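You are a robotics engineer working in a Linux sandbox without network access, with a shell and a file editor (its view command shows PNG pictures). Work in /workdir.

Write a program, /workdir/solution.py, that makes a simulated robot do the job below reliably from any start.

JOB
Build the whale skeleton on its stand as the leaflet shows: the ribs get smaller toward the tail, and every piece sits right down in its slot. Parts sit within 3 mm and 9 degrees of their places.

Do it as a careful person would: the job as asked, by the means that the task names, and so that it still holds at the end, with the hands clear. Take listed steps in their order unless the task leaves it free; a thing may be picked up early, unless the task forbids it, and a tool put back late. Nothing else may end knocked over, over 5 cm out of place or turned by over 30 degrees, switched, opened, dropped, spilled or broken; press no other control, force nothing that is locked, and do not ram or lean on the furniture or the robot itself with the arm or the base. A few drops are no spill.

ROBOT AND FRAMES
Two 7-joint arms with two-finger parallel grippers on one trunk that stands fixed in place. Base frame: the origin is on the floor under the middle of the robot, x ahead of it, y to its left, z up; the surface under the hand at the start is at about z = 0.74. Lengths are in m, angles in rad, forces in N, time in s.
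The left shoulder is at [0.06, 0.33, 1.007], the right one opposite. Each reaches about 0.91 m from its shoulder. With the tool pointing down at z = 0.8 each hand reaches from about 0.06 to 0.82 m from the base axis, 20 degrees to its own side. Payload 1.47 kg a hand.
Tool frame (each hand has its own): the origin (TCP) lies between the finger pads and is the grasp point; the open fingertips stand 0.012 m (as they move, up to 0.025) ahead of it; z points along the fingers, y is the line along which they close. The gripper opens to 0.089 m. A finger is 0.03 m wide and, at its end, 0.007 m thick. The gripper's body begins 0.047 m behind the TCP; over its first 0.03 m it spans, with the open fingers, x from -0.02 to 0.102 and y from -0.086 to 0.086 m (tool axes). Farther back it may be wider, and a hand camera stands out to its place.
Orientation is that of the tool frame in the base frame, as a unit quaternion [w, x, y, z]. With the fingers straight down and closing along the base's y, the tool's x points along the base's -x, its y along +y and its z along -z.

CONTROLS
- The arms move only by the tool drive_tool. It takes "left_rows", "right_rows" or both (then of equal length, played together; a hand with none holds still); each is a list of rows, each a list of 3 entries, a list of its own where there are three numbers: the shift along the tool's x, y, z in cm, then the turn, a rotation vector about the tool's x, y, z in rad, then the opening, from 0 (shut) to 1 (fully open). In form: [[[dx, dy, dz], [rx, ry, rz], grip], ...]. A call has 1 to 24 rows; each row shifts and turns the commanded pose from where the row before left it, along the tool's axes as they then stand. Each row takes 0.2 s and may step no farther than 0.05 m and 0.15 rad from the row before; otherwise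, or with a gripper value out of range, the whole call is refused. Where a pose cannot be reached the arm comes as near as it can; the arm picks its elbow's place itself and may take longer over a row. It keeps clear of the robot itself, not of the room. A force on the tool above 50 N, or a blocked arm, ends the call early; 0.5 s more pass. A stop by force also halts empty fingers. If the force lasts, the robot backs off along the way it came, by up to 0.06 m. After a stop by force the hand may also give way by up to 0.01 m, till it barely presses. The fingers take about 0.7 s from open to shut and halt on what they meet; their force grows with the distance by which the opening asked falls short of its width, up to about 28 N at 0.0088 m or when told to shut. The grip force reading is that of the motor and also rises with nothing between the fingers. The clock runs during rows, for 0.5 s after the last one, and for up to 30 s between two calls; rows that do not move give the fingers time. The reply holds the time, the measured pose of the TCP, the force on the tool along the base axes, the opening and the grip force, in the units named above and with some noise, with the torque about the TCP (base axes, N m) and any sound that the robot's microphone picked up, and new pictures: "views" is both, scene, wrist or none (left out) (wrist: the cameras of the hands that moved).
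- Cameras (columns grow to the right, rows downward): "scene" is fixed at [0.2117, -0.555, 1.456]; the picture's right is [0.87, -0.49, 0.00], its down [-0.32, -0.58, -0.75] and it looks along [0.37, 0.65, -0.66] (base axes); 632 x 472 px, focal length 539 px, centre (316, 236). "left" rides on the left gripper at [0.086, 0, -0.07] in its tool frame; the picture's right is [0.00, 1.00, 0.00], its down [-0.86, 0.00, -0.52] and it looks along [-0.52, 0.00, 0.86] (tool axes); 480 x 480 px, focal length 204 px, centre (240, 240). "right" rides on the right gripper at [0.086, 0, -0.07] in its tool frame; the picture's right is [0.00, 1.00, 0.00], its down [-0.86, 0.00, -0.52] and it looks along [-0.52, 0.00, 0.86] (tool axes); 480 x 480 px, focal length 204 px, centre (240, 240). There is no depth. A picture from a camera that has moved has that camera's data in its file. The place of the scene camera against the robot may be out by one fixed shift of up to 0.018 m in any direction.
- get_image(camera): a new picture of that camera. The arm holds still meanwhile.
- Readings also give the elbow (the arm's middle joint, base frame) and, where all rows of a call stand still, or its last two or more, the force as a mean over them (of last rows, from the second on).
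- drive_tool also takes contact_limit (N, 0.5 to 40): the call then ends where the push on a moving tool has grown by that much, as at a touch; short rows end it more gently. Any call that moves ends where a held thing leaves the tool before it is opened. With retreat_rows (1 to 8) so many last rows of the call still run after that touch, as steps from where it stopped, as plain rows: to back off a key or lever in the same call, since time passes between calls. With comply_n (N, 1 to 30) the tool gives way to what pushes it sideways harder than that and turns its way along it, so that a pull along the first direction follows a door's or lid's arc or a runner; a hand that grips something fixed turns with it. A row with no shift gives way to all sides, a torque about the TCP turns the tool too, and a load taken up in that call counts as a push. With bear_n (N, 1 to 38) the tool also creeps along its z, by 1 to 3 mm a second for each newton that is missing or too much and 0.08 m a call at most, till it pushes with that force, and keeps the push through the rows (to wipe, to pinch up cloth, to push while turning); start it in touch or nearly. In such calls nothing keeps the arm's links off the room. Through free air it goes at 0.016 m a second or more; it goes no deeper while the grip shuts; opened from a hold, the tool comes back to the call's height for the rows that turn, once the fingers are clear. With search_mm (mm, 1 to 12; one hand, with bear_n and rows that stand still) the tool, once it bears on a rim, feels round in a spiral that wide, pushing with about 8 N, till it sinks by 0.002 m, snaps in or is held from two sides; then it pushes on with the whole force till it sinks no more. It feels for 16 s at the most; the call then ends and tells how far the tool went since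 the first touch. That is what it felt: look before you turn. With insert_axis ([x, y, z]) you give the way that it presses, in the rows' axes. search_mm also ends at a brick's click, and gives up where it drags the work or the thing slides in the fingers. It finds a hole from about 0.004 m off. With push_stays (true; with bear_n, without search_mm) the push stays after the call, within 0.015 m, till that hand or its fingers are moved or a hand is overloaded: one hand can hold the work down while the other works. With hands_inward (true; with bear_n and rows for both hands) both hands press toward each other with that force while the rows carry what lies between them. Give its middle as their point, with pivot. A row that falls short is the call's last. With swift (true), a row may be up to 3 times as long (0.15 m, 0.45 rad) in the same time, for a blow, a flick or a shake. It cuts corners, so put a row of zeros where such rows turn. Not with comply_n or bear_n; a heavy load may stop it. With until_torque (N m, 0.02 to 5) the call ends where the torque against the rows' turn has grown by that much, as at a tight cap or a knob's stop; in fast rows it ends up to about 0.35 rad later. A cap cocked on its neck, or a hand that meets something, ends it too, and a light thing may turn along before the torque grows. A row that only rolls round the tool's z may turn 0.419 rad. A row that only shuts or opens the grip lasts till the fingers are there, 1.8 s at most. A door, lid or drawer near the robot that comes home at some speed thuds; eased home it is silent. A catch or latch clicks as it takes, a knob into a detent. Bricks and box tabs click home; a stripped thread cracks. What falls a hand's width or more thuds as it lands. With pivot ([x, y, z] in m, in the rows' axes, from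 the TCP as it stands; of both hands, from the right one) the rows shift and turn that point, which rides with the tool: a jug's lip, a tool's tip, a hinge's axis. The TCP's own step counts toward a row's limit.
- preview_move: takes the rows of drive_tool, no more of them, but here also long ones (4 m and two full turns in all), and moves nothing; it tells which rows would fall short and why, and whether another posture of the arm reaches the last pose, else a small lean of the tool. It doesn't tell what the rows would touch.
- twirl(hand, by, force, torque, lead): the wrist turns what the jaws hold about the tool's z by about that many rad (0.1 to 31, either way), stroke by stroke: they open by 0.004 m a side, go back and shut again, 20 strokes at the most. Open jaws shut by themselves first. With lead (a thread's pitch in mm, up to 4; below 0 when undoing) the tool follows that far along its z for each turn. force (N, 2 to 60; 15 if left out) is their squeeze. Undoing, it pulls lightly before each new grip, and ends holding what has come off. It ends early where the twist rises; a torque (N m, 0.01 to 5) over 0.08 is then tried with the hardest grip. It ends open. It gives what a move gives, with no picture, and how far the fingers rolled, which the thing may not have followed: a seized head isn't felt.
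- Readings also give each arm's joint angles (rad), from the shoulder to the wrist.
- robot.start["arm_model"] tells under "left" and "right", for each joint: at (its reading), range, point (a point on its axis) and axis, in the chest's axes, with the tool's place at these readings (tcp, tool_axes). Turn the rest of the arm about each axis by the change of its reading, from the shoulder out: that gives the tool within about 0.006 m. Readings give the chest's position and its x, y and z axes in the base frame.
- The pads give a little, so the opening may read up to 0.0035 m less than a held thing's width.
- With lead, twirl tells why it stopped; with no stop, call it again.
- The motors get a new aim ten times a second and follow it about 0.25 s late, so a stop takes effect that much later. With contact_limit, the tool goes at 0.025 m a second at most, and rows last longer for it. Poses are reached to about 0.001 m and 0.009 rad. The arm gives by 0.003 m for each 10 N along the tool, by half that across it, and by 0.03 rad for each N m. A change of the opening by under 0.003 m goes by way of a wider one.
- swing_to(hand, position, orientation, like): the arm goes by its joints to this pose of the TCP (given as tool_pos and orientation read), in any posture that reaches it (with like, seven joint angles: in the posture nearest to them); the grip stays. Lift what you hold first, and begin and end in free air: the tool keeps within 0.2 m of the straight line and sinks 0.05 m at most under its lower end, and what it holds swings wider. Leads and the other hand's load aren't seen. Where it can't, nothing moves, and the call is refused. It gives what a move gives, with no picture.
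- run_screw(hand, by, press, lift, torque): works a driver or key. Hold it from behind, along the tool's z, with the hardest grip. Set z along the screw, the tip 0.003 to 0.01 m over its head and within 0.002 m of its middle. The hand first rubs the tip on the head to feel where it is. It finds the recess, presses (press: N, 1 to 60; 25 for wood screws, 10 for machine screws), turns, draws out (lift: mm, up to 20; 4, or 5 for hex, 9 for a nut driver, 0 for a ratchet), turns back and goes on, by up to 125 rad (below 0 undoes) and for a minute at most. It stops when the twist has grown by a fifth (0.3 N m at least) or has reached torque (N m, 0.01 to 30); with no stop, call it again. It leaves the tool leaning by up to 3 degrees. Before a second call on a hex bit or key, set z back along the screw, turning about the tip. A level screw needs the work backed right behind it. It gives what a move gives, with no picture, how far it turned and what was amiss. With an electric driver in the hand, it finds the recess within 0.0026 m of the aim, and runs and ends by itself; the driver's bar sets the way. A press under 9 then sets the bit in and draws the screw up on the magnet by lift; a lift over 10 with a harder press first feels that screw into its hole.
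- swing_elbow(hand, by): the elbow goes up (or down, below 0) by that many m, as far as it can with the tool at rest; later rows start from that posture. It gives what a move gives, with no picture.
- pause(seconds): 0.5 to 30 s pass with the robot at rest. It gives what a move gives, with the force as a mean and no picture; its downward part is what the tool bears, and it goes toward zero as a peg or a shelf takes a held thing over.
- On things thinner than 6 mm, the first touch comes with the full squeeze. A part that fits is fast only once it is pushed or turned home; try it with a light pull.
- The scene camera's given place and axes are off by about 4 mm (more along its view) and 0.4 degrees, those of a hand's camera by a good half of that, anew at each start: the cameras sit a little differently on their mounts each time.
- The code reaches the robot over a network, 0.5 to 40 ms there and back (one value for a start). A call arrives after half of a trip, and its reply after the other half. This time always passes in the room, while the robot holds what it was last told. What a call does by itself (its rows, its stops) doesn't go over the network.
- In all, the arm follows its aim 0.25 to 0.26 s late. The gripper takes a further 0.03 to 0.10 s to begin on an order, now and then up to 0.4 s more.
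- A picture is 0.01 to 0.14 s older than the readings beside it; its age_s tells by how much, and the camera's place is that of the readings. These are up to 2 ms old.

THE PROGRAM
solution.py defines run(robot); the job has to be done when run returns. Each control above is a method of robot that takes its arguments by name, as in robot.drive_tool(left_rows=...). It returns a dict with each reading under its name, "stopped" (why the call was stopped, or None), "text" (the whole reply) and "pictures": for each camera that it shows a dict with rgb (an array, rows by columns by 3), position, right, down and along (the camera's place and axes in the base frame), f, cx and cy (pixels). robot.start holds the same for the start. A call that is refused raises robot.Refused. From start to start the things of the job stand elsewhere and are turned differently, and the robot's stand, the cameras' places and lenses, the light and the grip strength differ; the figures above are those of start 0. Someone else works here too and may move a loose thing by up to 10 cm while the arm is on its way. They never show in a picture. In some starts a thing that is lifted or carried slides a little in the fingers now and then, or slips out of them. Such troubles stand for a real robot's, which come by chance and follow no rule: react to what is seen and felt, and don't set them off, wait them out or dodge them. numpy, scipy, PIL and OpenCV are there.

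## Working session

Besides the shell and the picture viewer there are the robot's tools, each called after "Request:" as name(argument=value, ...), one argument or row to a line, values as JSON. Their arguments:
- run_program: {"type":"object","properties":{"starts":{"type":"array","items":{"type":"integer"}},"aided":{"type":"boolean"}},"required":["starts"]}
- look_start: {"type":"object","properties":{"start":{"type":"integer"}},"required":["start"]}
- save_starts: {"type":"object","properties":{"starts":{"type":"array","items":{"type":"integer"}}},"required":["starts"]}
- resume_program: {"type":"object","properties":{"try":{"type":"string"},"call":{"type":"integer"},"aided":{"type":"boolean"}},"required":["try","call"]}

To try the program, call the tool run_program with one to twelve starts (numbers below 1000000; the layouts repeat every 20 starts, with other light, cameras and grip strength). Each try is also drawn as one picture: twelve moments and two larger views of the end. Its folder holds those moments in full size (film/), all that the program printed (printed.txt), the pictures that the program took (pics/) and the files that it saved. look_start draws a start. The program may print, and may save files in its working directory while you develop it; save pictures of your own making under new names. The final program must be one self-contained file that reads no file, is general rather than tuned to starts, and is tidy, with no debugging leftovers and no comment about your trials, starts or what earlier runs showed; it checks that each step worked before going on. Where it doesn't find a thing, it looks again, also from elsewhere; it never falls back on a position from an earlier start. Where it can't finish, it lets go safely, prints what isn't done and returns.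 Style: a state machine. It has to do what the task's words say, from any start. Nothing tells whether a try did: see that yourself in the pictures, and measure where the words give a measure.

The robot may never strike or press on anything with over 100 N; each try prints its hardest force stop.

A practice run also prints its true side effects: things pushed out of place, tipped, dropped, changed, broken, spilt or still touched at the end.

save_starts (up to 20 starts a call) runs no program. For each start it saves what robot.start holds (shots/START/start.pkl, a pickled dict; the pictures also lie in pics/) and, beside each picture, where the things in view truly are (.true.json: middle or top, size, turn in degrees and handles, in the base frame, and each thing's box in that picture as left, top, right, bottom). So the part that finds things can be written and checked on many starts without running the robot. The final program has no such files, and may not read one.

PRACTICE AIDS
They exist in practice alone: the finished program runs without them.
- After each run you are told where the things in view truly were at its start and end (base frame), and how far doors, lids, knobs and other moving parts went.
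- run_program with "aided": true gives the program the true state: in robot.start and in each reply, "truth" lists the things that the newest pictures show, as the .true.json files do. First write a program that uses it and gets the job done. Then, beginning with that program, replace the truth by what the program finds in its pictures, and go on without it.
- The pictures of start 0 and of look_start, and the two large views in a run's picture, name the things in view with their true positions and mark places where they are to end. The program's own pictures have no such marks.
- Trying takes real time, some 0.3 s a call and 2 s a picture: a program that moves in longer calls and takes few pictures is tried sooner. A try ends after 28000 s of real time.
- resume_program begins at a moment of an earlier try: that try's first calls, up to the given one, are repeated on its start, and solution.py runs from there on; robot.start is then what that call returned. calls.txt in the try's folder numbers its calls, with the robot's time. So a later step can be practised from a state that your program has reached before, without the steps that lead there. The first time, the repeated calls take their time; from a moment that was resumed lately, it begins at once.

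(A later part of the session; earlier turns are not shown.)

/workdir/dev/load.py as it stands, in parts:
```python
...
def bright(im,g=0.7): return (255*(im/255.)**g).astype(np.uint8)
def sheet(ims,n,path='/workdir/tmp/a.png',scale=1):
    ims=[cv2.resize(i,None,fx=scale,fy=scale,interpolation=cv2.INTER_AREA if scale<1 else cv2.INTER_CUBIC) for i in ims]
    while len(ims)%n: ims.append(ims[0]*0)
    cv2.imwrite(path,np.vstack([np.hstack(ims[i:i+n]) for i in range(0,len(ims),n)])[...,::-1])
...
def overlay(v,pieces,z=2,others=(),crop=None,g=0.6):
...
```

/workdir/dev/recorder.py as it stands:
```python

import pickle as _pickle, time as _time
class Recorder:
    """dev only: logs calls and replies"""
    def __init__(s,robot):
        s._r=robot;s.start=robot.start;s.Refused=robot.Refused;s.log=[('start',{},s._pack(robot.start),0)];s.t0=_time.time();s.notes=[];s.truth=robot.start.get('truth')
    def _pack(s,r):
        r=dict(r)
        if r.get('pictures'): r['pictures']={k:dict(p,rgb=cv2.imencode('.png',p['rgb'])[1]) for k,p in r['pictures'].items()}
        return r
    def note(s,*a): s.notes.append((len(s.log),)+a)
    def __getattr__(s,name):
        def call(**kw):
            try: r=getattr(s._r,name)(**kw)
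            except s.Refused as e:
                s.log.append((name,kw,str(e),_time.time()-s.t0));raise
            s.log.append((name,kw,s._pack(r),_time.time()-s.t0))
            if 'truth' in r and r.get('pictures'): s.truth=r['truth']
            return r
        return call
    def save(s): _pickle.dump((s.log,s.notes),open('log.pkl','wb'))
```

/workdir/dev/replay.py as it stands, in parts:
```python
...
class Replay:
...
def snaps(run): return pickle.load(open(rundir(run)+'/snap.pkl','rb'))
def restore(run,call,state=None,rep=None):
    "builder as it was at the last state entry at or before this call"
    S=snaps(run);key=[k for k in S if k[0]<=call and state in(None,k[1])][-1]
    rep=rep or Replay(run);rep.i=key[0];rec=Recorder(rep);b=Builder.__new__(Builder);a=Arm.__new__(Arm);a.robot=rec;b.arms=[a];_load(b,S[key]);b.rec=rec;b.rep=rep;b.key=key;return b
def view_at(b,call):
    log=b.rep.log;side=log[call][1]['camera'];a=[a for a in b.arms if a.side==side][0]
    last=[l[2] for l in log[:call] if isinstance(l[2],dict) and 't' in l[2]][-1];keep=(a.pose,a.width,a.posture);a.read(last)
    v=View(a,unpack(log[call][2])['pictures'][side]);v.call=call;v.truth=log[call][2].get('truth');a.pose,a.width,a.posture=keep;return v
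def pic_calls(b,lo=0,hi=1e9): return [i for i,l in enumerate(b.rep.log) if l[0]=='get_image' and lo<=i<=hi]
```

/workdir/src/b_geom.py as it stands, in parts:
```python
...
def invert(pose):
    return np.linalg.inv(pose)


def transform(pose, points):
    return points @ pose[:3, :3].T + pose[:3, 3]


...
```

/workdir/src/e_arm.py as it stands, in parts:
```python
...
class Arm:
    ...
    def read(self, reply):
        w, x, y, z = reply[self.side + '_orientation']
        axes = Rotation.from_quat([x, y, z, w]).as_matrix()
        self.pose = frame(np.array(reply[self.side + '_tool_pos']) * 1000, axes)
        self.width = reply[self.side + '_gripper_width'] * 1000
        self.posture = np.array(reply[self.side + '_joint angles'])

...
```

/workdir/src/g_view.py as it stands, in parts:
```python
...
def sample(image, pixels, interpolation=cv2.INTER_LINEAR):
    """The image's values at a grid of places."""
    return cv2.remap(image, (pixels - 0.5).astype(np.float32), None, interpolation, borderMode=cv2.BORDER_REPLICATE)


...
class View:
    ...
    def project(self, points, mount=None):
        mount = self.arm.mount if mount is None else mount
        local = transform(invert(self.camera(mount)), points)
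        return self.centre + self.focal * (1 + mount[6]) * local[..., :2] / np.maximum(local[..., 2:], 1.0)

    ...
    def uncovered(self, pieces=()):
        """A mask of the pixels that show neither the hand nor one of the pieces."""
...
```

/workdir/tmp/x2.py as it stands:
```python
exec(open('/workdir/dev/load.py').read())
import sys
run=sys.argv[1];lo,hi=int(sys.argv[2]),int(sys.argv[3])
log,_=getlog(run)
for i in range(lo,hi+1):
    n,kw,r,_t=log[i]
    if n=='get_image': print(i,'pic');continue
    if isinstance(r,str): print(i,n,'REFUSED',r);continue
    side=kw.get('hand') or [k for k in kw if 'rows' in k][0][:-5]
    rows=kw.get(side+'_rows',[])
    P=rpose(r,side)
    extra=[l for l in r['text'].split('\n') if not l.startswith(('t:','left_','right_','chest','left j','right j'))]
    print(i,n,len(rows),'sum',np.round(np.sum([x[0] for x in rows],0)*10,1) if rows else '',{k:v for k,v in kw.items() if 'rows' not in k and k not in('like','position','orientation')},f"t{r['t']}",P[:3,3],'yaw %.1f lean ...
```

```bash
cd /workdir && cat > tmp/t5.py <<'E'
exec(open('/workdir/dev/replay.py').read())
ims=[]
for run,call,pics_ in (('028_start37',578,(566,570)),('028_start38',None,None)):
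    rep=Replay(run);S=snaps(run)
    if call: L=[(call,pics_)]
    else:
        ks=list(S);L=[(ks[i+1][0],None) for i,k in enumerate(ks) if k[1]=='seek']
    for call,pc in L:
        b=restore(run,call,'choose',rep);p=b.scene.pieces[0];pc=pc or pic_calls(b,0,call)[-4:-2]
        print(run,call,p.kind.name,'in base frame\n',invert(b.scene.base.pose)@p.pose)
        ims+=[overlay(view_at(b,c),[p],z=2,crop=500) for c in pc]
sheet([ims[i] for i in (0,2,4,1,3,5)],3)
E
python3 tmp/t5.py; grep -A3 "approach" runs/028_start38/trace.txt | egrep "approach |cost" | grep -v "fit " | paste - - | cut -c1-200 | sed -n '2,3p;15,16p'
```

```text
028_start37 578 jaw in base frame
 [[  -0.93   -0.02    0.37   96.91]
 [   0.      1.      0.06 -185.78]
 [  -0.37    0.06   -0.93   -8.35]
 [   0.      0.      0.      1.  ]]
028_start38 133 leg in base frame
 [[ -0.39   0.    -0.92  78.55]
 [ -0.92   0.     0.39 106.73]
 [  0.     1.     0.   -10.14]
 [  0.     0.     0.     1.  ]]
028_start38 473 wide tail bone in base frame
 [[   0.     -0.96   -0.29 -120.77]
 [   1.      0.     -0.    150.58]
 [   0.     -0.29    0.96  -13.43]
 [   0.      0.      0.      1.  ]]
[84 152s] approach rear leg	      left cost 0.28 lean 0 0 yaw 89 -0 w 5 open 19 tool [ 0.   97.07  0.  ] at [640.32 120.45 799.06]
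[133 224s] approach rear leg	      right cost 0.28 lean 0 0 yaw -113 -0 w 5 open 19 tool [ 0.   97.07  0.  ] at [614.23  66.69 799.39]
[422 682s] approach wide tail bone in notch 11	      right cost 0.18 lean 0 0 yaw 0 90 w 12 open 26 tool [ 0.   35.55  8.  ] at [429.74 110.67 768.29]
[473 765s] approach wide tail bone in notch 11	      right cost 5.44 lean 47 60 yaw 0 -90 w 12 open 26 tool [ 0.   21.11 26.8 ] at [408.67 110.46 756.16]
```

View /workdir/tmp/a.png

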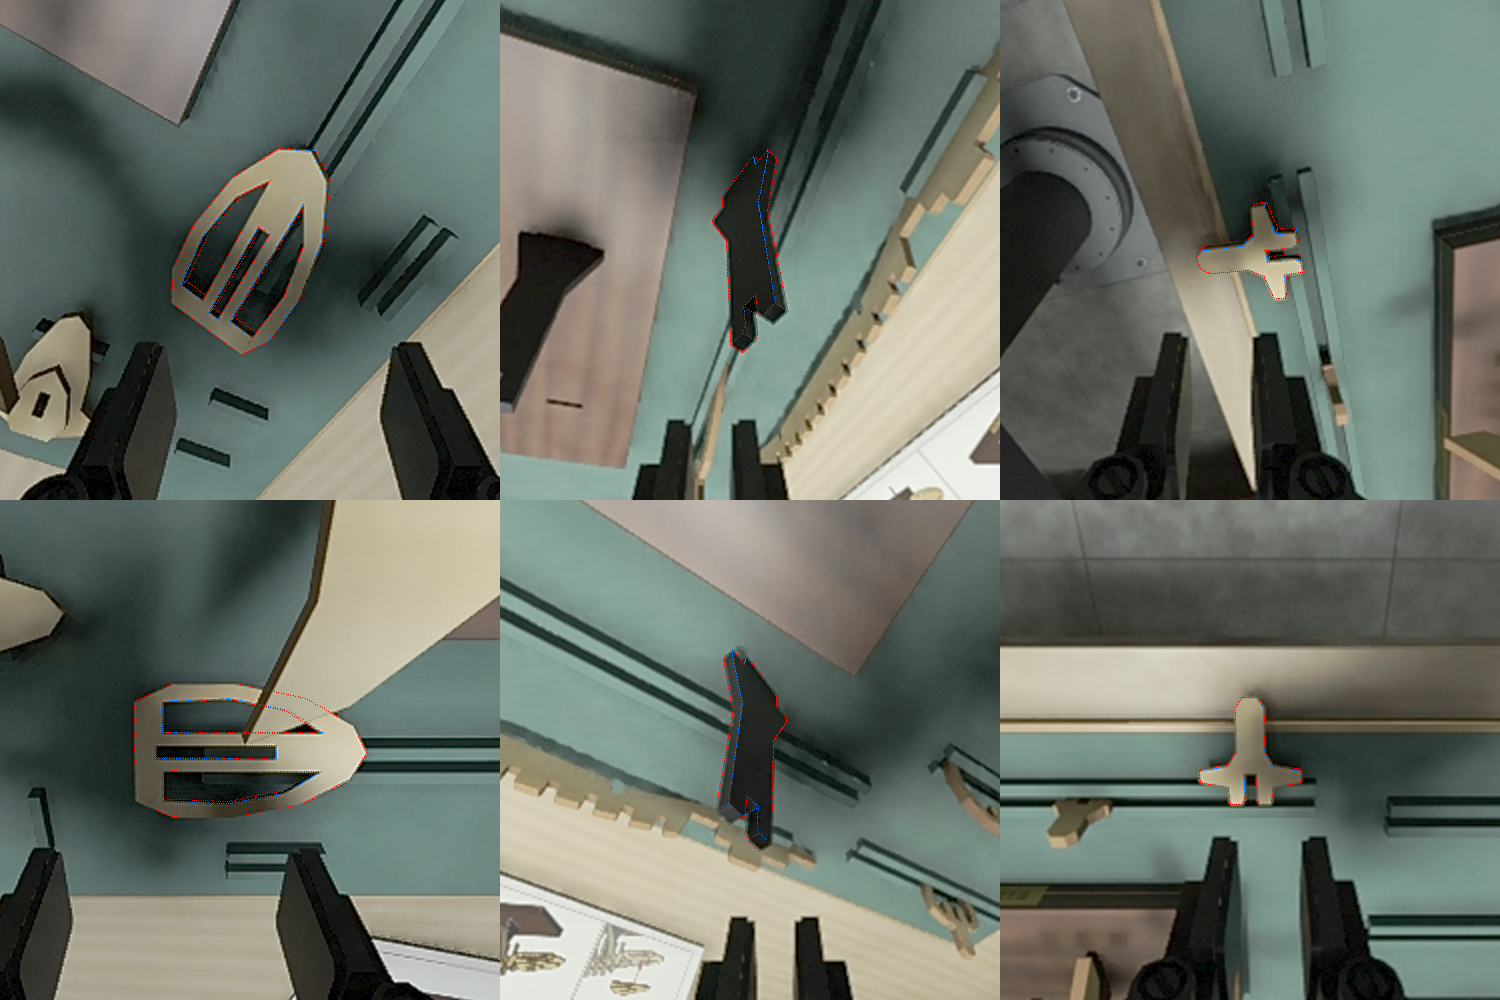

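```bash
cd /workdir && for a in "028_start37 466 469" "028_start37 536 539" "028_start38 93 96" "028_start38 430 433"; do python3 tmp/x2.py $a | cut -c1-420; echo; done; grep -n "dropped" runs/025_start26/trace.txt
```

```text
466 drive_tool 6 sum [ -0.9  -0.4 -20.8] {} t744.6 [ 389.7 -256.8  803.2] yaw 142.9 lean 0.3 F [0.1, 0.3, 0.5] w 0.0321 q [  13.    -6.3   -0.5  155.3   -0.4   31.3 -129.9] 
467 pic
468 drive_tool 17 sum [ 29.4 153.7 -95.6] {} t747.5 [ 413.3 -212.5  897.3] yaw 142.9 lean 0.3 F [0.5, 1.3, -0.1] w 0.0 q [  15.8  -13.1    2.6  142.9    0.6   50.5 -125. ] heard: thud stopped in row 11 (right hand): the held thing left the tool; the commanded pose is now the measured one
469 drive_tool 1 sum [ 0. -0.  0.] {} t748.7 [ 412.8 -213.5  897.2] yaw 142.8 lean 0.3 F [0.9, -0.9, -0.4] w 0.038 q [  15.8  -13.2    2.5  143.     0.6   50.5 -125. ] 

536 drive_tool 5 sum [ -0.7   0.4 -19.6] {} t860.9 [ 574.8 -253.2  795. ] yaw -89.8 lean 0.4 F [0.5, -1.0, -0.5] w 0.0561 q [  9.6  23.4  -1.2 116.9   1.   39.4  97.6] 
537 pic
538 drive_tool 24 sum [-283.3   86.6 -140.3] {} t865.9 [512.2 -51.3 936.3] yaw -89.6 lean 0.3 F [-0.4, 1.1, -1.0] w 0.0 q [ 24.7  13.1   7.5 106.   -1.8  60.7 122.5] stopped in row 21 (right hand): the held thing left the tool; the commanded pose is now the measured one
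539 drive_tool 1 sum [0. 0. 0.] {} t867.1 [513.4 -54.3 936.1] yaw -89.9 lean 0.3 F [0.6, -0.7, 0.5] w 0.0624 q [ 24.6  13.    7.3 106.2  -1.9  60.7 122.6] 

93 drive_tool 5 sum [ -0.2   0.2 -19.1] {} t170.7 [640.  120.7 877.1] yaw 89.6 lean 0.2 F [-0.1, 0.3, 0.5] w 0.0052 q [ 21.7  33.1  -2.5  86.2   1.8  60.7 108.3] 
94 pic
95 drive_tool 18 sum [-212.8   63.7  -13.3] {} t173.6 [583.7  -0.7 892.2] yaw 40.9 lean 0.3 F [-0.1, -1.8, 0.2] w 0.0 q [26.3 33.2  7.8 83.8 -4.4 63.5 75.6] stopped in row 12 (left hand): the held thing left the tool; the commanded pose is now the measured one
96 drive_tool 1 sum [-0.  0.  0.] {} t174.7 [584.8   0.6 892.2] yaw 41.2 lean 0.3 F [0.0, 0.0, 0.4] w 0.011 q [26.3 33.2  7.6 83.7 -4.5 63.6 75.9] 

430 drive_tool 5 sum [  0.2  -0.  -18.6] {} t697.2 [421.8 110.4 817.3] yaw 0.1 lean 0.2 F [-0.5, -0.3, 0.1] w 0.0122 q [ 50.3  29.1   0.2 103.4   0.1  47.5  50.3] 
431 pic
432 drive_tool 24 sum [ -73.3  233.1 -150.7] {} t700.0 [423.9 109.3 966.5] yaw 0.3 lean 0.4 F [-0.2, -0.6, 0.5] w 0.0001 q [49.6 19.3  0.9 92.2 -0.2 68.2 50.1] heard: thud stopped in row 11 (right hand): the held thing left the tool; the commanded pose is now the measured one
433 drive_tool 1 sum [-0.  0.  0.] {} t701.1 [422.4 110.8 966.4] yaw 0.6 lean 0.4 F [-0.8, 0.8, 0.6] w 0.0179 q [49.7 19.3  1.  92.2 -0.2 68.2 50.1] 

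269:   !! SETBACK the piece left the fingers -> dropped tcp [508.2 326.1 996.2] q [ -1.  -5.   2. 118.   0.  67.   9.]
270:[271 438s] dropped 
```

```bash
cd /workdir && cat > tmp/t6.py <<'E'
exec(open('/workdir/dev/replay.py').read())
run='028_start37';rep=Replay(run);S=snaps(run);b0=restore(run,min(S)[0],None,rep);b=restore(run,578,'choose',rep);sc=b0.scene
print('mat',(invert(sc.base.pose)@sc.mat.pose)[:3,3],sc.mat.half_size)
for p in sc.pieces: print(p.kind.name,(invert(sc.base.pose)@p.pose)[:3,3],(invert(sc.base.pose)@p.pose)[:3,1])
def rect(views,z,x0,x1,y0,y1,k):
    X,Y=np.mgrid[x1:x0:-1/k,y1:y0:-1/k];P=transform(sc.base.pose,np.dstack([X,Y,0*X+z]));acc=[]
    for v in views:
        px=v.project(P);ok=sample(np.float32(v.uncovered()),px)>.99;d=np.linalg.norm((P-v.eye)[...,:2],axis=2)
        acc.append((np.where(ok,d,1e9),sample(v.rgb,px)))
    best=np.argmin([a[0] for a in acc],0);im=np.take_along_axis(np.array([a[1] for a in acc]),best[None,...,None],0)[0]
    im=np.ascontiguousarray(bright(im,.6))
    for x in range(int(np.ceil(x0/50))*50,x1,50): cv2.putText(im,str(x),(0,int((x1-x)*k)),0,.4,(255,0,0));cv2.line(im,(30,int((x1-x)*k)),(45,int((x1-x)*k)),(255,0,0))
    for y in range(int(np.ceil(y0/50))*50,y1,50): cv2.putText(im,str(y),(int((y1-y)*k),12),0,.4,(255,0,0));cv2.line(im,(int((y1-y)*k),12),(int((y1-y)*k),25),(255,0,0))
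    return im
V=[view_at(b0,c) for c in pic_calls(b0,5,min(S)[0])]
a=rect(V,-12,-220,260,-450,450,1.6)
b3=restore('028_start33',570,None);sc=b3.scene
c=rect([view_at(b3,c) for c in pic_calls(b3,555,600)][:4],-12,-110,190,-400,-100,2.4)
c=np.hstack([c,np.zeros((c.shape[0],a.shape[1]-c.shape[1],3),np.uint8)])
cv2.imwrite('tmp/a.png',np.vstack([a,c])[...,::-1])
E
python3 tmp/t6.py
```

```text
mat [ 31.07   1.46 -22.  ] [162. 382.]
spine [165.17  -0.15  -7.05] [-0. -0.  1.]
flipper piece [104.97 -90.23  27.47] [-0. -0.  1.]
leg [104.84  84.8   -9.5 ] [ 0. -0.  1.]
leg [105.12 160.14  -9.91] [ 0. -0.  1.]
large rib [ 65.22 340.18  44.23] [-0. -0.  1.]
large rib [-15.04 250.14  44.17] [ 0. -0.  1.]
large rib [-95.05 339.99  44.75] [-0. -0.  1.]
skull [  41.9  -305.16  -10.23] [ 0.  1. -0.]
fluke [ -69.96 -305.19  -10.24] [ 0.    1.   -0.01]
jaw [ 139.98 -305.19  -10.22] [ 0.  1. -0.]
medium rib [-15.01 345.1   28.53] [ 0. -0.  1.]
medium rib [ 65.09 245.12  28.08] [-0. -0.  1.]
small rib [145.4  300.16  12.01] [-0. -0.  1.]
small rib [-95.15 245.22  12.14] [ 0.   -0.01  1.  ]
wide tail bone [-105.09  150.16   -8.5 ] [-0. -0.  1.]
wide tail bone [-105.11   -0.13   -8.45] [ 0. -0.  1.]
wide tail bone [-105.07  -75.1    -8.61] [ 0. -0.  1.]
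narrow tail bone [-105.11   75.03   -8.45] [ 0. -0.  1.]
narrow tail bone [-104.96 -145.02   -8.33] [ 0.01 -0.    1.  ]
```

View /workdir/tmp/a.png

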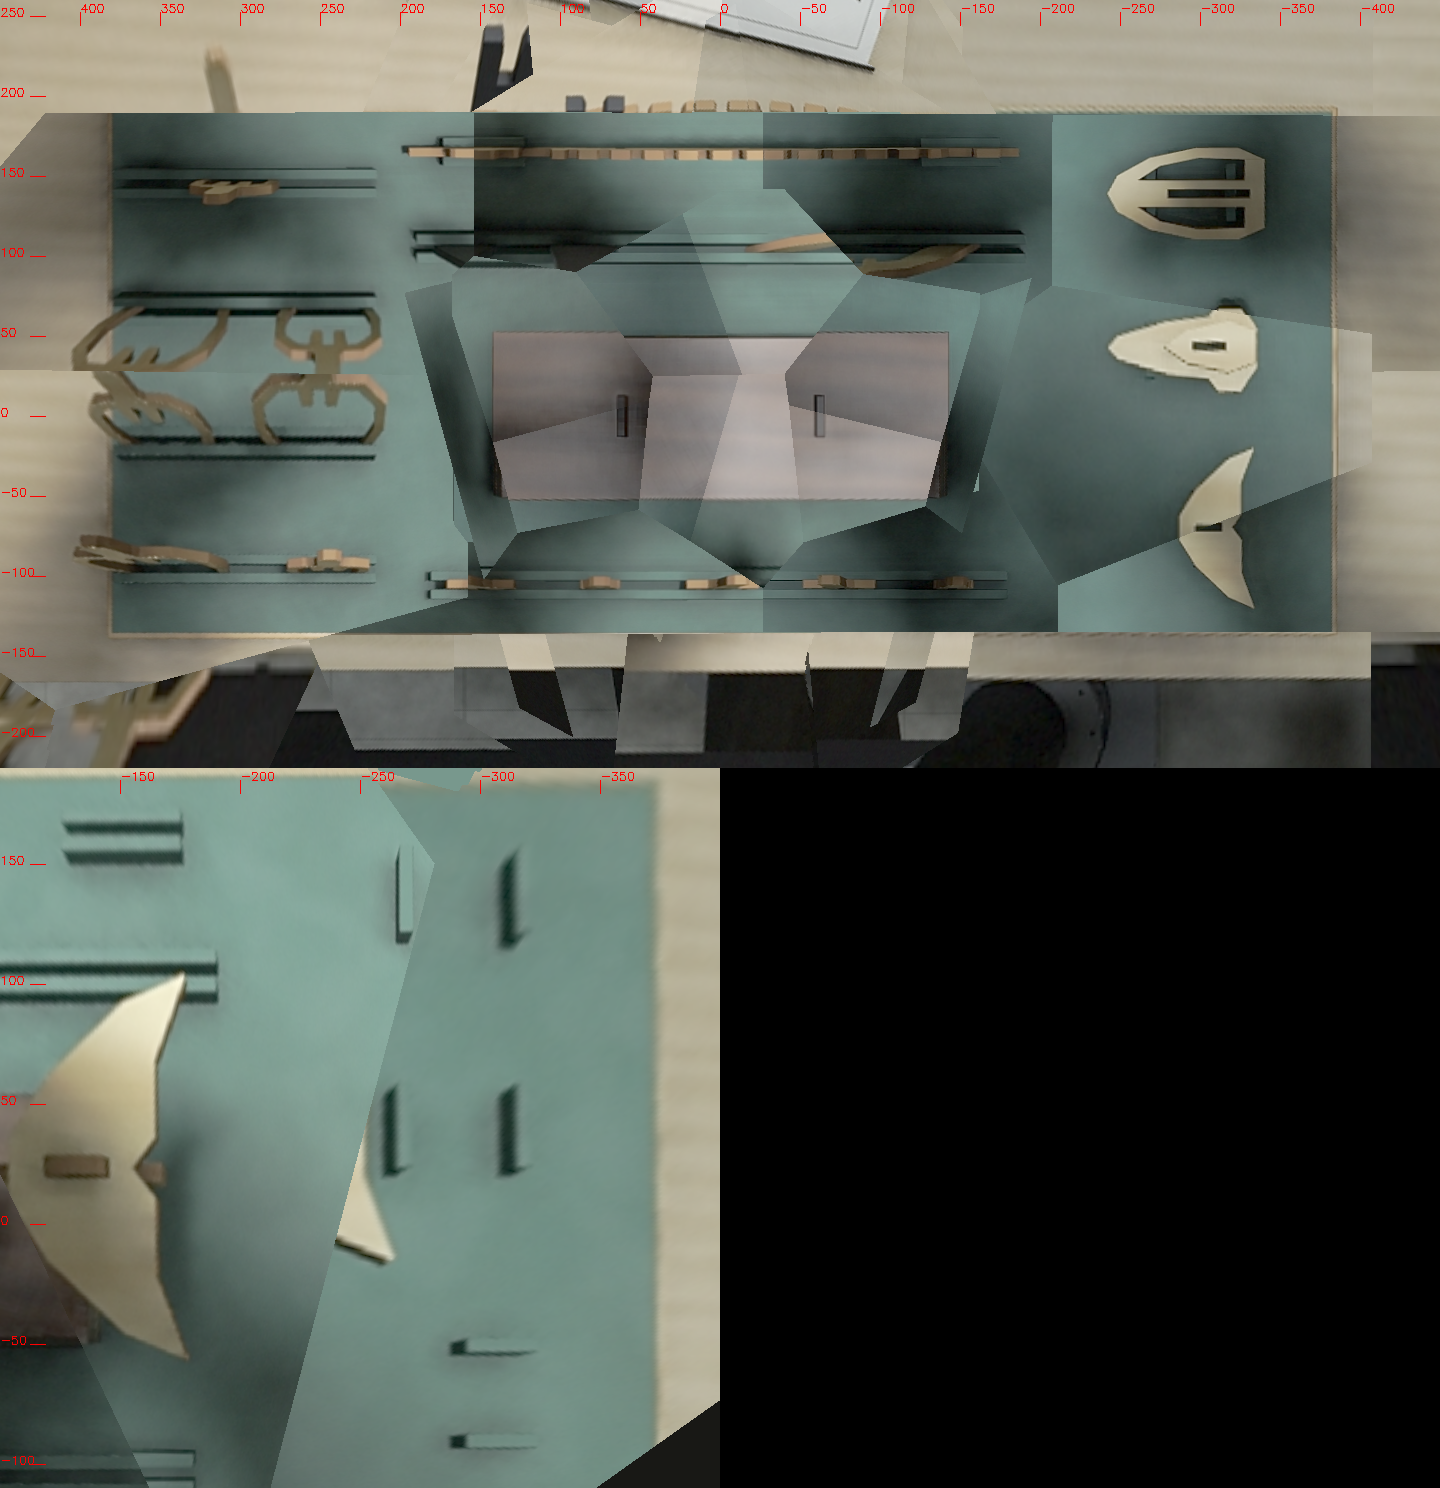

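```bash
cd /workdir && ls && wc -l src/* && cat build.sh && cat src/a_head.py src/b_geom.py src/c_kit.py
```

```text
build.sh
dev
pics
runs
shots
solution.py
src
start0
tmp
   15 src/a_head.py
   68 src/b_geom.py
  251 src/c_kit.py
   50 src/d_hand.py
  183 src/e_arm.py
  261 src/f_plan.py
  122 src/g_view.py
  194 src/h_fit.py
  213 src/i_find.py
   80 src/j_scene.py
  474 src/k_machine.py
    3 src/z_run.py
 1914 total
#!/bin/bash
# build.sh final | dev [extra files]
cd /workdir
if [ "$1" = final ]; then cat src/[a-z]_*.py > solution.py; else shift; cat src/[a-y]_*.py dev/recorder.py dev/hooks.py "$@" > solution.py; fi
python3 -c "compile(open('solution.py').read(),'s','exec')" && wc -l solution.py
"""Builds the whale skeleton on its stand.

Lengths are in mm, angles in degrees unless a name says otherwise, and poses are 4 x 4 matrices.
"""
import collections
import contextlib
import functools
import itertools

import cv2
import numpy as np
from scipy import ndimage
from scipy.spatial import cKDTree
from scipy.spatial.transform import Rotation


# ---------------------------------------------------------------- poses

UP = np.array([0.0, 0.0, 1.0])


def frame(origin=(0, 0, 0), axes=np.eye(3)):
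    pose = np.eye(4)
    pose[:3, :3] = axes
    pose[:3, 3] = origin
    return pose


def shift(x=0.0, y=0.0, z=0.0):
    return frame((x, y, z))


def turn(axis, degrees):
    return frame(axes=Rotation.from_euler(axis, degrees, degrees=True).as_matrix())


def invert(pose):
    return np.linalg.inv(pose)


def transform(pose, points):
    return points @ pose[:3, :3].T + pose[:3, 3]


def unit(vectors):
    return vectors / np.maximum(np.linalg.norm(vectors, axis=-1, keepdims=True), 1e-12)


def nudged(pose, step):
    """The pose shifted by step[:3] and turned by step[3:] (rad) along its own axes."""
    return pose @ frame(step[:3], Rotation.from_rotvec(step[3:]).as_matrix())


def offset(start, end):
    """The step that nudges start to end."""
    relative = invert(start) @ end
    return np.r_[relative[:3, 3], Rotation.from_matrix(relative[:3, :3]).as_rotvec()]


def apart(start, end):
    """Distance and angle between two poses."""
    step = offset(start, end)
    return np.linalg.norm(step[:3]), np.degrees(np.linalg.norm(step[3:]))


def raised(pose, height):
    return shift(z=height) @ pose


def subdivide(poses, length, angle):
    """The poses after the first, with more in between so that no step exceeds length or angle."""
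    steps = []
    for start, end in zip(poses, poses[1:]):
        distance, degrees = apart(start, end)
        count = max(1, int(np.ceil(max(distance / length, degrees / angle) - 1e-6)))
        steps += [nudged(start, offset(start, end) * k / count) for k in range(1, count + 1)]
    return steps


def pointing_down(position, yaw):
    """A tool pose with the fingers down and the camera toward the compass angle yaw."""
    return frame(position) @ turn('z', yaw) @ turn('x', 180)


# ---------------------------------------------------------------- the kit

BASE_HEIGHT = 22.0
RAIL_HEIGHT = 10.0
LEG_PLACE = 63.0   # from the middle of the base
LEG_HEIGHT = 91.0  # from the top of the base to where the spine rests
FLUKE_PLACE, SKULL_PLACE, JAW_PLACE = -164.0, 143.0, 148.0  # their posts, along the spine


def cross2(a, b):
    return a[..., 0] * b[..., 1] - a[..., 1] * b[..., 0]


def mirrored(half):
    return half + [(-x, y) for x, y in half[::-1] if x]


def rectangle(half_x, half_y, y=0.0):
    return [(-half_x, y - half_y), (half_x, y - half_y), (half_x, y + half_y), (-half_x, y + half_y)]


class Plate:
    """An outline in the x-y plane, with holes, drawn out along z."""

    def __init__(self, loops, bottom=-2.5, top=2.5):
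        self.bottom, self.top = bottom, top
        loops = [np.array(loop, float) for loop in loops]
        loops = [loop if (cross2(loop, np.roll(loop, -1, 0)).sum() > 0) == (k == 0) else loop[::-1]
                 for k, loop in enumerate(loops)]
        self.loops = loops
        self.starts = np.vstack(loops)
        self.ends = np.vstack([np.roll(loop, -1, 0) for loop in loops])
        self.before = np.vstack([np.roll(loop, 1, 0) for loop in loops])

    def edges(self):
        """Start and end of each edge, and the outward normals of the two faces that meet there."""
        def at(points, z):
            return np.c_[points, np.full(len(points), z)]

        side = np.cross(unit(at(self.ends - self.starts, 0)), UP)
        previous = np.cross(unit(at(self.starts - self.before, 0)), UP)
        up = np.tile(UP, (len(side), 1))
        return np.hstack([
            [at(self.starts, self.top), at(self.ends, self.top), up, side],
            [at(self.starts, self.bottom), at(self.ends, self.bottom), -up, side],
            [at(self.starts, self.bottom), at(self.starts, self.top), side, previous]])

    def covers(self, points):
        """Whether x-y points lie on the plate."""
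        start, along = self.starts, self.ends - self.starts
        x, y = points[:, :1], points[:, 1:2]
        straddles = (start[:, 1] > y) != (self.ends[:, 1] > y)
        ahead = (along[:, 0] * (y - start[:, 1]) - (x - start[:, 0]) * along[:, 1]) * along[:, 1] > 0
        return (straddles & ahead).sum(axis=1) % 2 == 1

    def blocks(self, points, eye):
        """Whether the plate lies between the points and the eye."""
        sight = eye - points
        sight[:, 2] = np.where(np.abs(sight[:, 2]) < 1e-6, 1e-6, sight[:, 2])
        enter, leave = np.sort((np.array([[self.bottom], [self.top]]) - points[:, 2]) / sight[:, 2], axis=0)
        enter, leave = np.maximum(enter, 0.4 / np.linalg.norm(sight, axis=1)), np.minimum(leave, 1)
        first = points[:, :2] + enter[:, None] * sight[:, :2]
        run = (leave - enter)[:, None] * sight[:, :2]
        near = ((leave > enter) & (np.minimum(first, first + run) < self.starts.max(axis=0)).all(axis=1)
                & (np.maximum(first, first + run) > self.starts.min(axis=0)).all(axis=1))
        first, run, along = first[near], run[near][:, None], self.ends - self.starts
        to_edge = self.starts - first[:, None]
        divisor = cross2(run, along) + 1e-12
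        on_run, on_edge = cross2(to_edge, along) / divisor, cross2(to_edge, run) / divisor
        crosses = ((on_run > 0) & (on_run < 1) & (on_edge >= 0) & (on_edge <= 1)).any(axis=1)
        near[near] = crosses | self.covers(first)
        return near

    def rim(self, spacing):
        """Points along the outline, and the outward normals there."""
        along = self.ends - self.starts
        counts = np.ceil(np.linalg.norm(along, axis=1) / spacing).astype(int)
        edge = np.repeat(np.arange(len(along)), counts)
        share = np.concatenate([np.arange(count) / count for count in counts])
        return self.starts[edge] + share[:, None] * along[edge], unit(along[edge, ::-1] * [1, -1])

    def inside(self, spacing):
        low, high = self.starts.min(axis=0) + spacing / 2, self.starts.max(axis=0)
        grid = np.mgrid[low[0]:high[0]:spacing, low[1]:high[1]:spacing].reshape(2, -1).T
        return grid[self.covers(grid)]

    def surface(self):
        outline = np.vstack([self.rim(3.0)[0], self.inside(5.0)])
        return np.vstack([np.c_[outline, np.full(len(outline), z)] for z in (self.bottom, self.top)])


class Hold:
    """Two opposite faces to pinch: a rectangle in the x-z plane of a frame whose y is the closing line.

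    The frame's z is the way that the fingers best come from; aside is the best place for the
    rectangle's middle along the pads, toward the camera.
    """

    def __init__(self, middle, closing, approach, width, half_size, aside=0.0, cost=0.0):
        closing, approach = unit(np.array(closing, float)), np.array(approach, float)
        self.frame = frame(middle, np.array([np.cross(closing, approach), closing, approach]).T)
        self.width, self.aside, self.cost = width, aside, cost
        x, z = half_size
        self.patch = np.mgrid[0.5 - x:x, 0:1, 0.5 - z:z].reshape(3, -1).T


class Kind:
    """One shape of piece. All are cut from 5 mm sheet; z is across the sheet.

    The ledges are the heights over its seat at which it can catch on its way in.
    """

    def __init__(self, name, plates, holds=(), ledges=(), reversible=True, colour='wood'):
        self.name, self.plates, self.holds, self.ledges, self.colour = name, plates, holds, ledges, colour
        self.depth = max(ledges, default=0)
        self.twins = [np.eye(4), turn('y', 180)] if reversible else [np.eye(4)]
        self.edges = np.hstack([plate.edges() for plate in plates])
        self.surface = np.vstack([plate.surface() for plate in plates])
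        self.middle = np.append(plates[0].inside(1.0).mean(axis=0), 0)
        self.radius = np.linalg.norm(self.surface - self.middle, axis=1).max()


def cross_piece(name, wing, tab):
    """A piece that straddles the spine; its origin is the top of its notch."""
    half = [(2.8, 0), (2.8, -11.5), (4, -14), (9, -14)] + wing + [(6, 9), (6, tab - 4), (3, tab)]
    hold = Hold((0, (tab + 7) / 2, 0), (1, 0, 0), (0, -1, 0), 12, (2.5, (tab - 15) / 2), aside=8)
    return Kind(name, [Plate([mirrored(half)])], [hold], (24, 14, 10))


def notch_place(number):
    """Where the floor of one of the spine's notches is, counted from the head."""
    along = 90 - 18 * number
    return along, back_height(along) - 10


def back_height(along):
    return 29.8 - 14 * (along / 126) ** 2


def post(along, half_length, foot, top):
    return [(along + dx, y) for dx, y in mirrored([(half_length, foot), (half_length, top - 1.8), (half_length - 1.8, top)])]


def spine_outline():
    """x runs toward the head from midway between the legs, y up from the underside."""
    outline = [(-185.5, -1), (-185.5, -7.4), (-175.3, -15), (-125, -15), (-72, 0)]
    for x in (-LEG_PLACE, LEG_PLACE):
        outline += [(x + dx, y) for dx, y in mirrored([(4, 0), (2.8, 2.4), (2.8, 8)])[::-1]]
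    outline += [(72.5, 0), (120, -15), (175, -15), (194.5, -5.5), (194.5, -1)]
    jaw_post = post(JAW_PLACE, 25, -1, 11)
    outline += jaw_post[:3] + post(SKULL_PLACE, 10, 11, 23) + jaw_post[3:]
    outline += [(106, -1), (101, back_height(101))]
    for number in range(13):
        x, floor = notch_place(number)
        front, rear = back_height(x + 4), back_height(x - 4)
        outline += [(x + 4, front), (x + 2.8, front - 2.4), (x + 2.8, floor),
                    (x - 2.8, floor), (x - 2.8, rear - 2.4), (x - 4, rear)]
    outline += [(-135, back_height(-135)), (-142.3, -1)]
    return outline + post(FLUKE_PLACE, 8, -1, 8)


BASE = Kind('base', [Plate([rectangle(50, 140), rectangle(12.3, 2.8, LEG_PLACE), rectangle(12.3, 2.8, -LEG_PLACE)],
                           -BASE_HEIGHT, 0)], colour='stained')
LEG = Kind('leg', [Plate([mirrored([(10.8, -12), (12, -10.8), (12, 0), (20, 0), (20, 4), (10, 37), (10, 103),
                                    (4, 103), (2.8, 100.6), (2.8, 91)])])],
           [Hold((0, 87, 0), (0, 0, 1), (0, -1, 0), 5, (10, 14)),
            Hold((0, 87, 0), (1, 0, 0), (0, -1, 0), 20, (2.5, 14), cost=1)], (12,), colour='black')
SPINE = Kind('spine', [Plate([spine_outline()])],
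             [Hold((x, 15, 0), (0, 0, 1), (0, -1, 0), 5, (16, 11), cost=abs(x - 6) / 40) for x in (6, -24, 36)]
             + [Hold((0, 15, 0), (0, 1, 0), (0, 0, z), 29.8, (14, 2.5), cost=1) for z in (1, -1)],
             (20, 12, 8), reversible=False)
LARGE_RIB = cross_piece('large rib', [(10.3, -0.4), (18.9, -0.9), (28.4, -14), (31, -37), (24.8, -66), (31, -66),
                                      (37, -37.3), (34.1, -11.6), (22.1, 5), (8, 6)], 30)
MEDIUM_RIB = cross_piece('medium rib', [(10.2, -0.4), (15.2, -0.8), (22.8, -9.3), (25, -27), (20, -50), (26, -50),
                                        (31, -27.3), (28.5, -6.8), (18.3, 5), (8, 6)], 30)
SMALL_RIB = cross_piece('small rib', [(10.2, -0.4), (11.6, -1), (17.4, -5.4), (19, -17), (15.2, -34), (21.3, -34),
                                      (25, -17.5), (23, -1.3), (14.8, 5.1), (8, 6)], 30)
FLIPPERS = cross_piece('flipper piece', [(9.7, -7.2), (22, -10), (36, -30), (60, -50), (74, -50), (50, -16),
                                         (26, 2), (8, 5.6)], 26)
WIDE_BONE = cross_piece('wide tail bone', [(9.8, -6.2), (22, -4), (22, 1), (9.8, 3.1)], 32)
NARROW_BONE = cross_piece('narrow tail bone', [(9.8, -5), (12, -4), (12, 1), (10.6, 1.4)], 24)
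FLUKE = Kind('fluke', [Plate([mirrored([(8, 18), (24, 8), (43, -12), (50, -28), (28, -20), (8, -20), (0, -14)]),
                              rectangle(2.8, 8.3)])],
             [Hold((side * 14.4, -4.8, 0), (side * 0.6, 0.8, 0), (0, 0, z), 32, (2.5, 2.5))
              for side in (1, -1) for z in (1, -1)], (9,))
JAW_WINDOW = [(8, 44), (17, 30), (22, 6), (21, -22), (8, -22)]
JAW = Kind('jaw', [Plate([mirrored([(0, 62), (11, 56), (22, 36), (28, 8), (28, -18), (21, -34)]),
                          rectangle(2.8, 25.3), JAW_WINDOW, [(-x, y) for x, y in JAW_WINDOW]])],
           [Hold((0, -5, 0), (1, 0, 0), (0, 0, z), 56, (13, 2.5), aside=-4) for z in (1, -1)],
           (24, 12))
SKULL = Kind('skull', [Plate([mirrored([(0, 62), (7, 56), (16, 26), (19, 0), (27, -6), (27, -20), (12, -30)]),
                              rectangle(2.8, 10.3)]),
                       Plate([mirrored([(0, 28), (10, 14), (16, -12), (10, -28)]), rectangle(2.8, 10.3)], 2.5, 7.5)],
             [Hold((0, -13, 0), (1, 0, 0), (0, 0, -1), 54, (7, 2.5))], (12,), reversible=False)
FLAT_KINDS = (FLUKE, JAW, SKULL)

# The base's frame has its origin in the middle of the top, with y toward the whale's head.
ACROSS = turn('x', 90)
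ALONG = turn('z', 90) @ ACROSS


class Step:
    """A piece to set: its kind, and its seat in the base's frame."""

    def __init__(self, name, kind, seat):
        self.name, self.kind, self.seat = name, kind, seat
        self.on_spine = kind not in (LEG, SPINE)
        # 1 at the head and -1 at the tail where a push tips the spine over a leg, else 0
        self.overhang = np.sign(seat[1, 3]) * (self.on_spine and abs(seat[1, 3]) > LEG_PLACE)


def leaflet_steps():
    spine = shift(z=LEG_HEIGHT - 8)

    def in_notch(kind, number):
        return Step(f'{kind.name} in notch {number + 1}', kind, spine @ shift(0, *notch_place(number)) @ ACROSS)

    def on_post(kind, along, height):
        return Step(kind.name, kind, spine @ shift(0, along, height + 2.5))

    ribs = [LARGE_RIB] * 3 + [MEDIUM_RIB] * 2 + [SMALL_RIB] * 2
    bones = [WIDE_BONE] * 3 + [NARROW_BONE] * 2
    return ([Step('front leg', LEG, shift(y=LEG_PLACE) @ ACROSS), Step('rear leg', LEG, shift(y=-LEG_PLACE) @ ACROSS),
             Step('spine', SPINE, spine @ ALONG)]
            + [in_notch(kind, number) for number, kind in enumerate(ribs, 1)] + [in_notch(FLIPPERS, 0)]
            + [in_notch(kind, number) for number, kind in enumerate(bones, 8)]
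            + [on_post(FLUKE, FLUKE_PLACE, -1), on_post(JAW, JAW_PLACE, -1), on_post(SKULL, SKULL_PLACE, 11)])


class Piece:
    """A thing on the mat, with its pose in the robot's frame as last seen."""

    def __init__(self, kind, pose):
        self.kind, self.pose = kind, pose
        self.step = None  # the step whose seat it sits in

    @property
    def middle(self):
        return transform(self.pose, self.kind.middle)

    @property
    def surface(self):
        return transform(self.pose, self.kind.surface)


def rails_of(piece):
    """The two rails that a piece stands between."""
    low, high = piece.kind.surface.min(axis=0), piece.kind.surface.max(axis=0)
    strip = [rectangle(max(-low[0], high[0]) + 30, RAIL_HEIGHT / 2, low[1] + RAIL_HEIGHT / 2)]
    return Piece(Kind('rails', [Plate(strip, 3, 9), Plate(strip, -9, -3)], colour='mat'), piece.pose)
```

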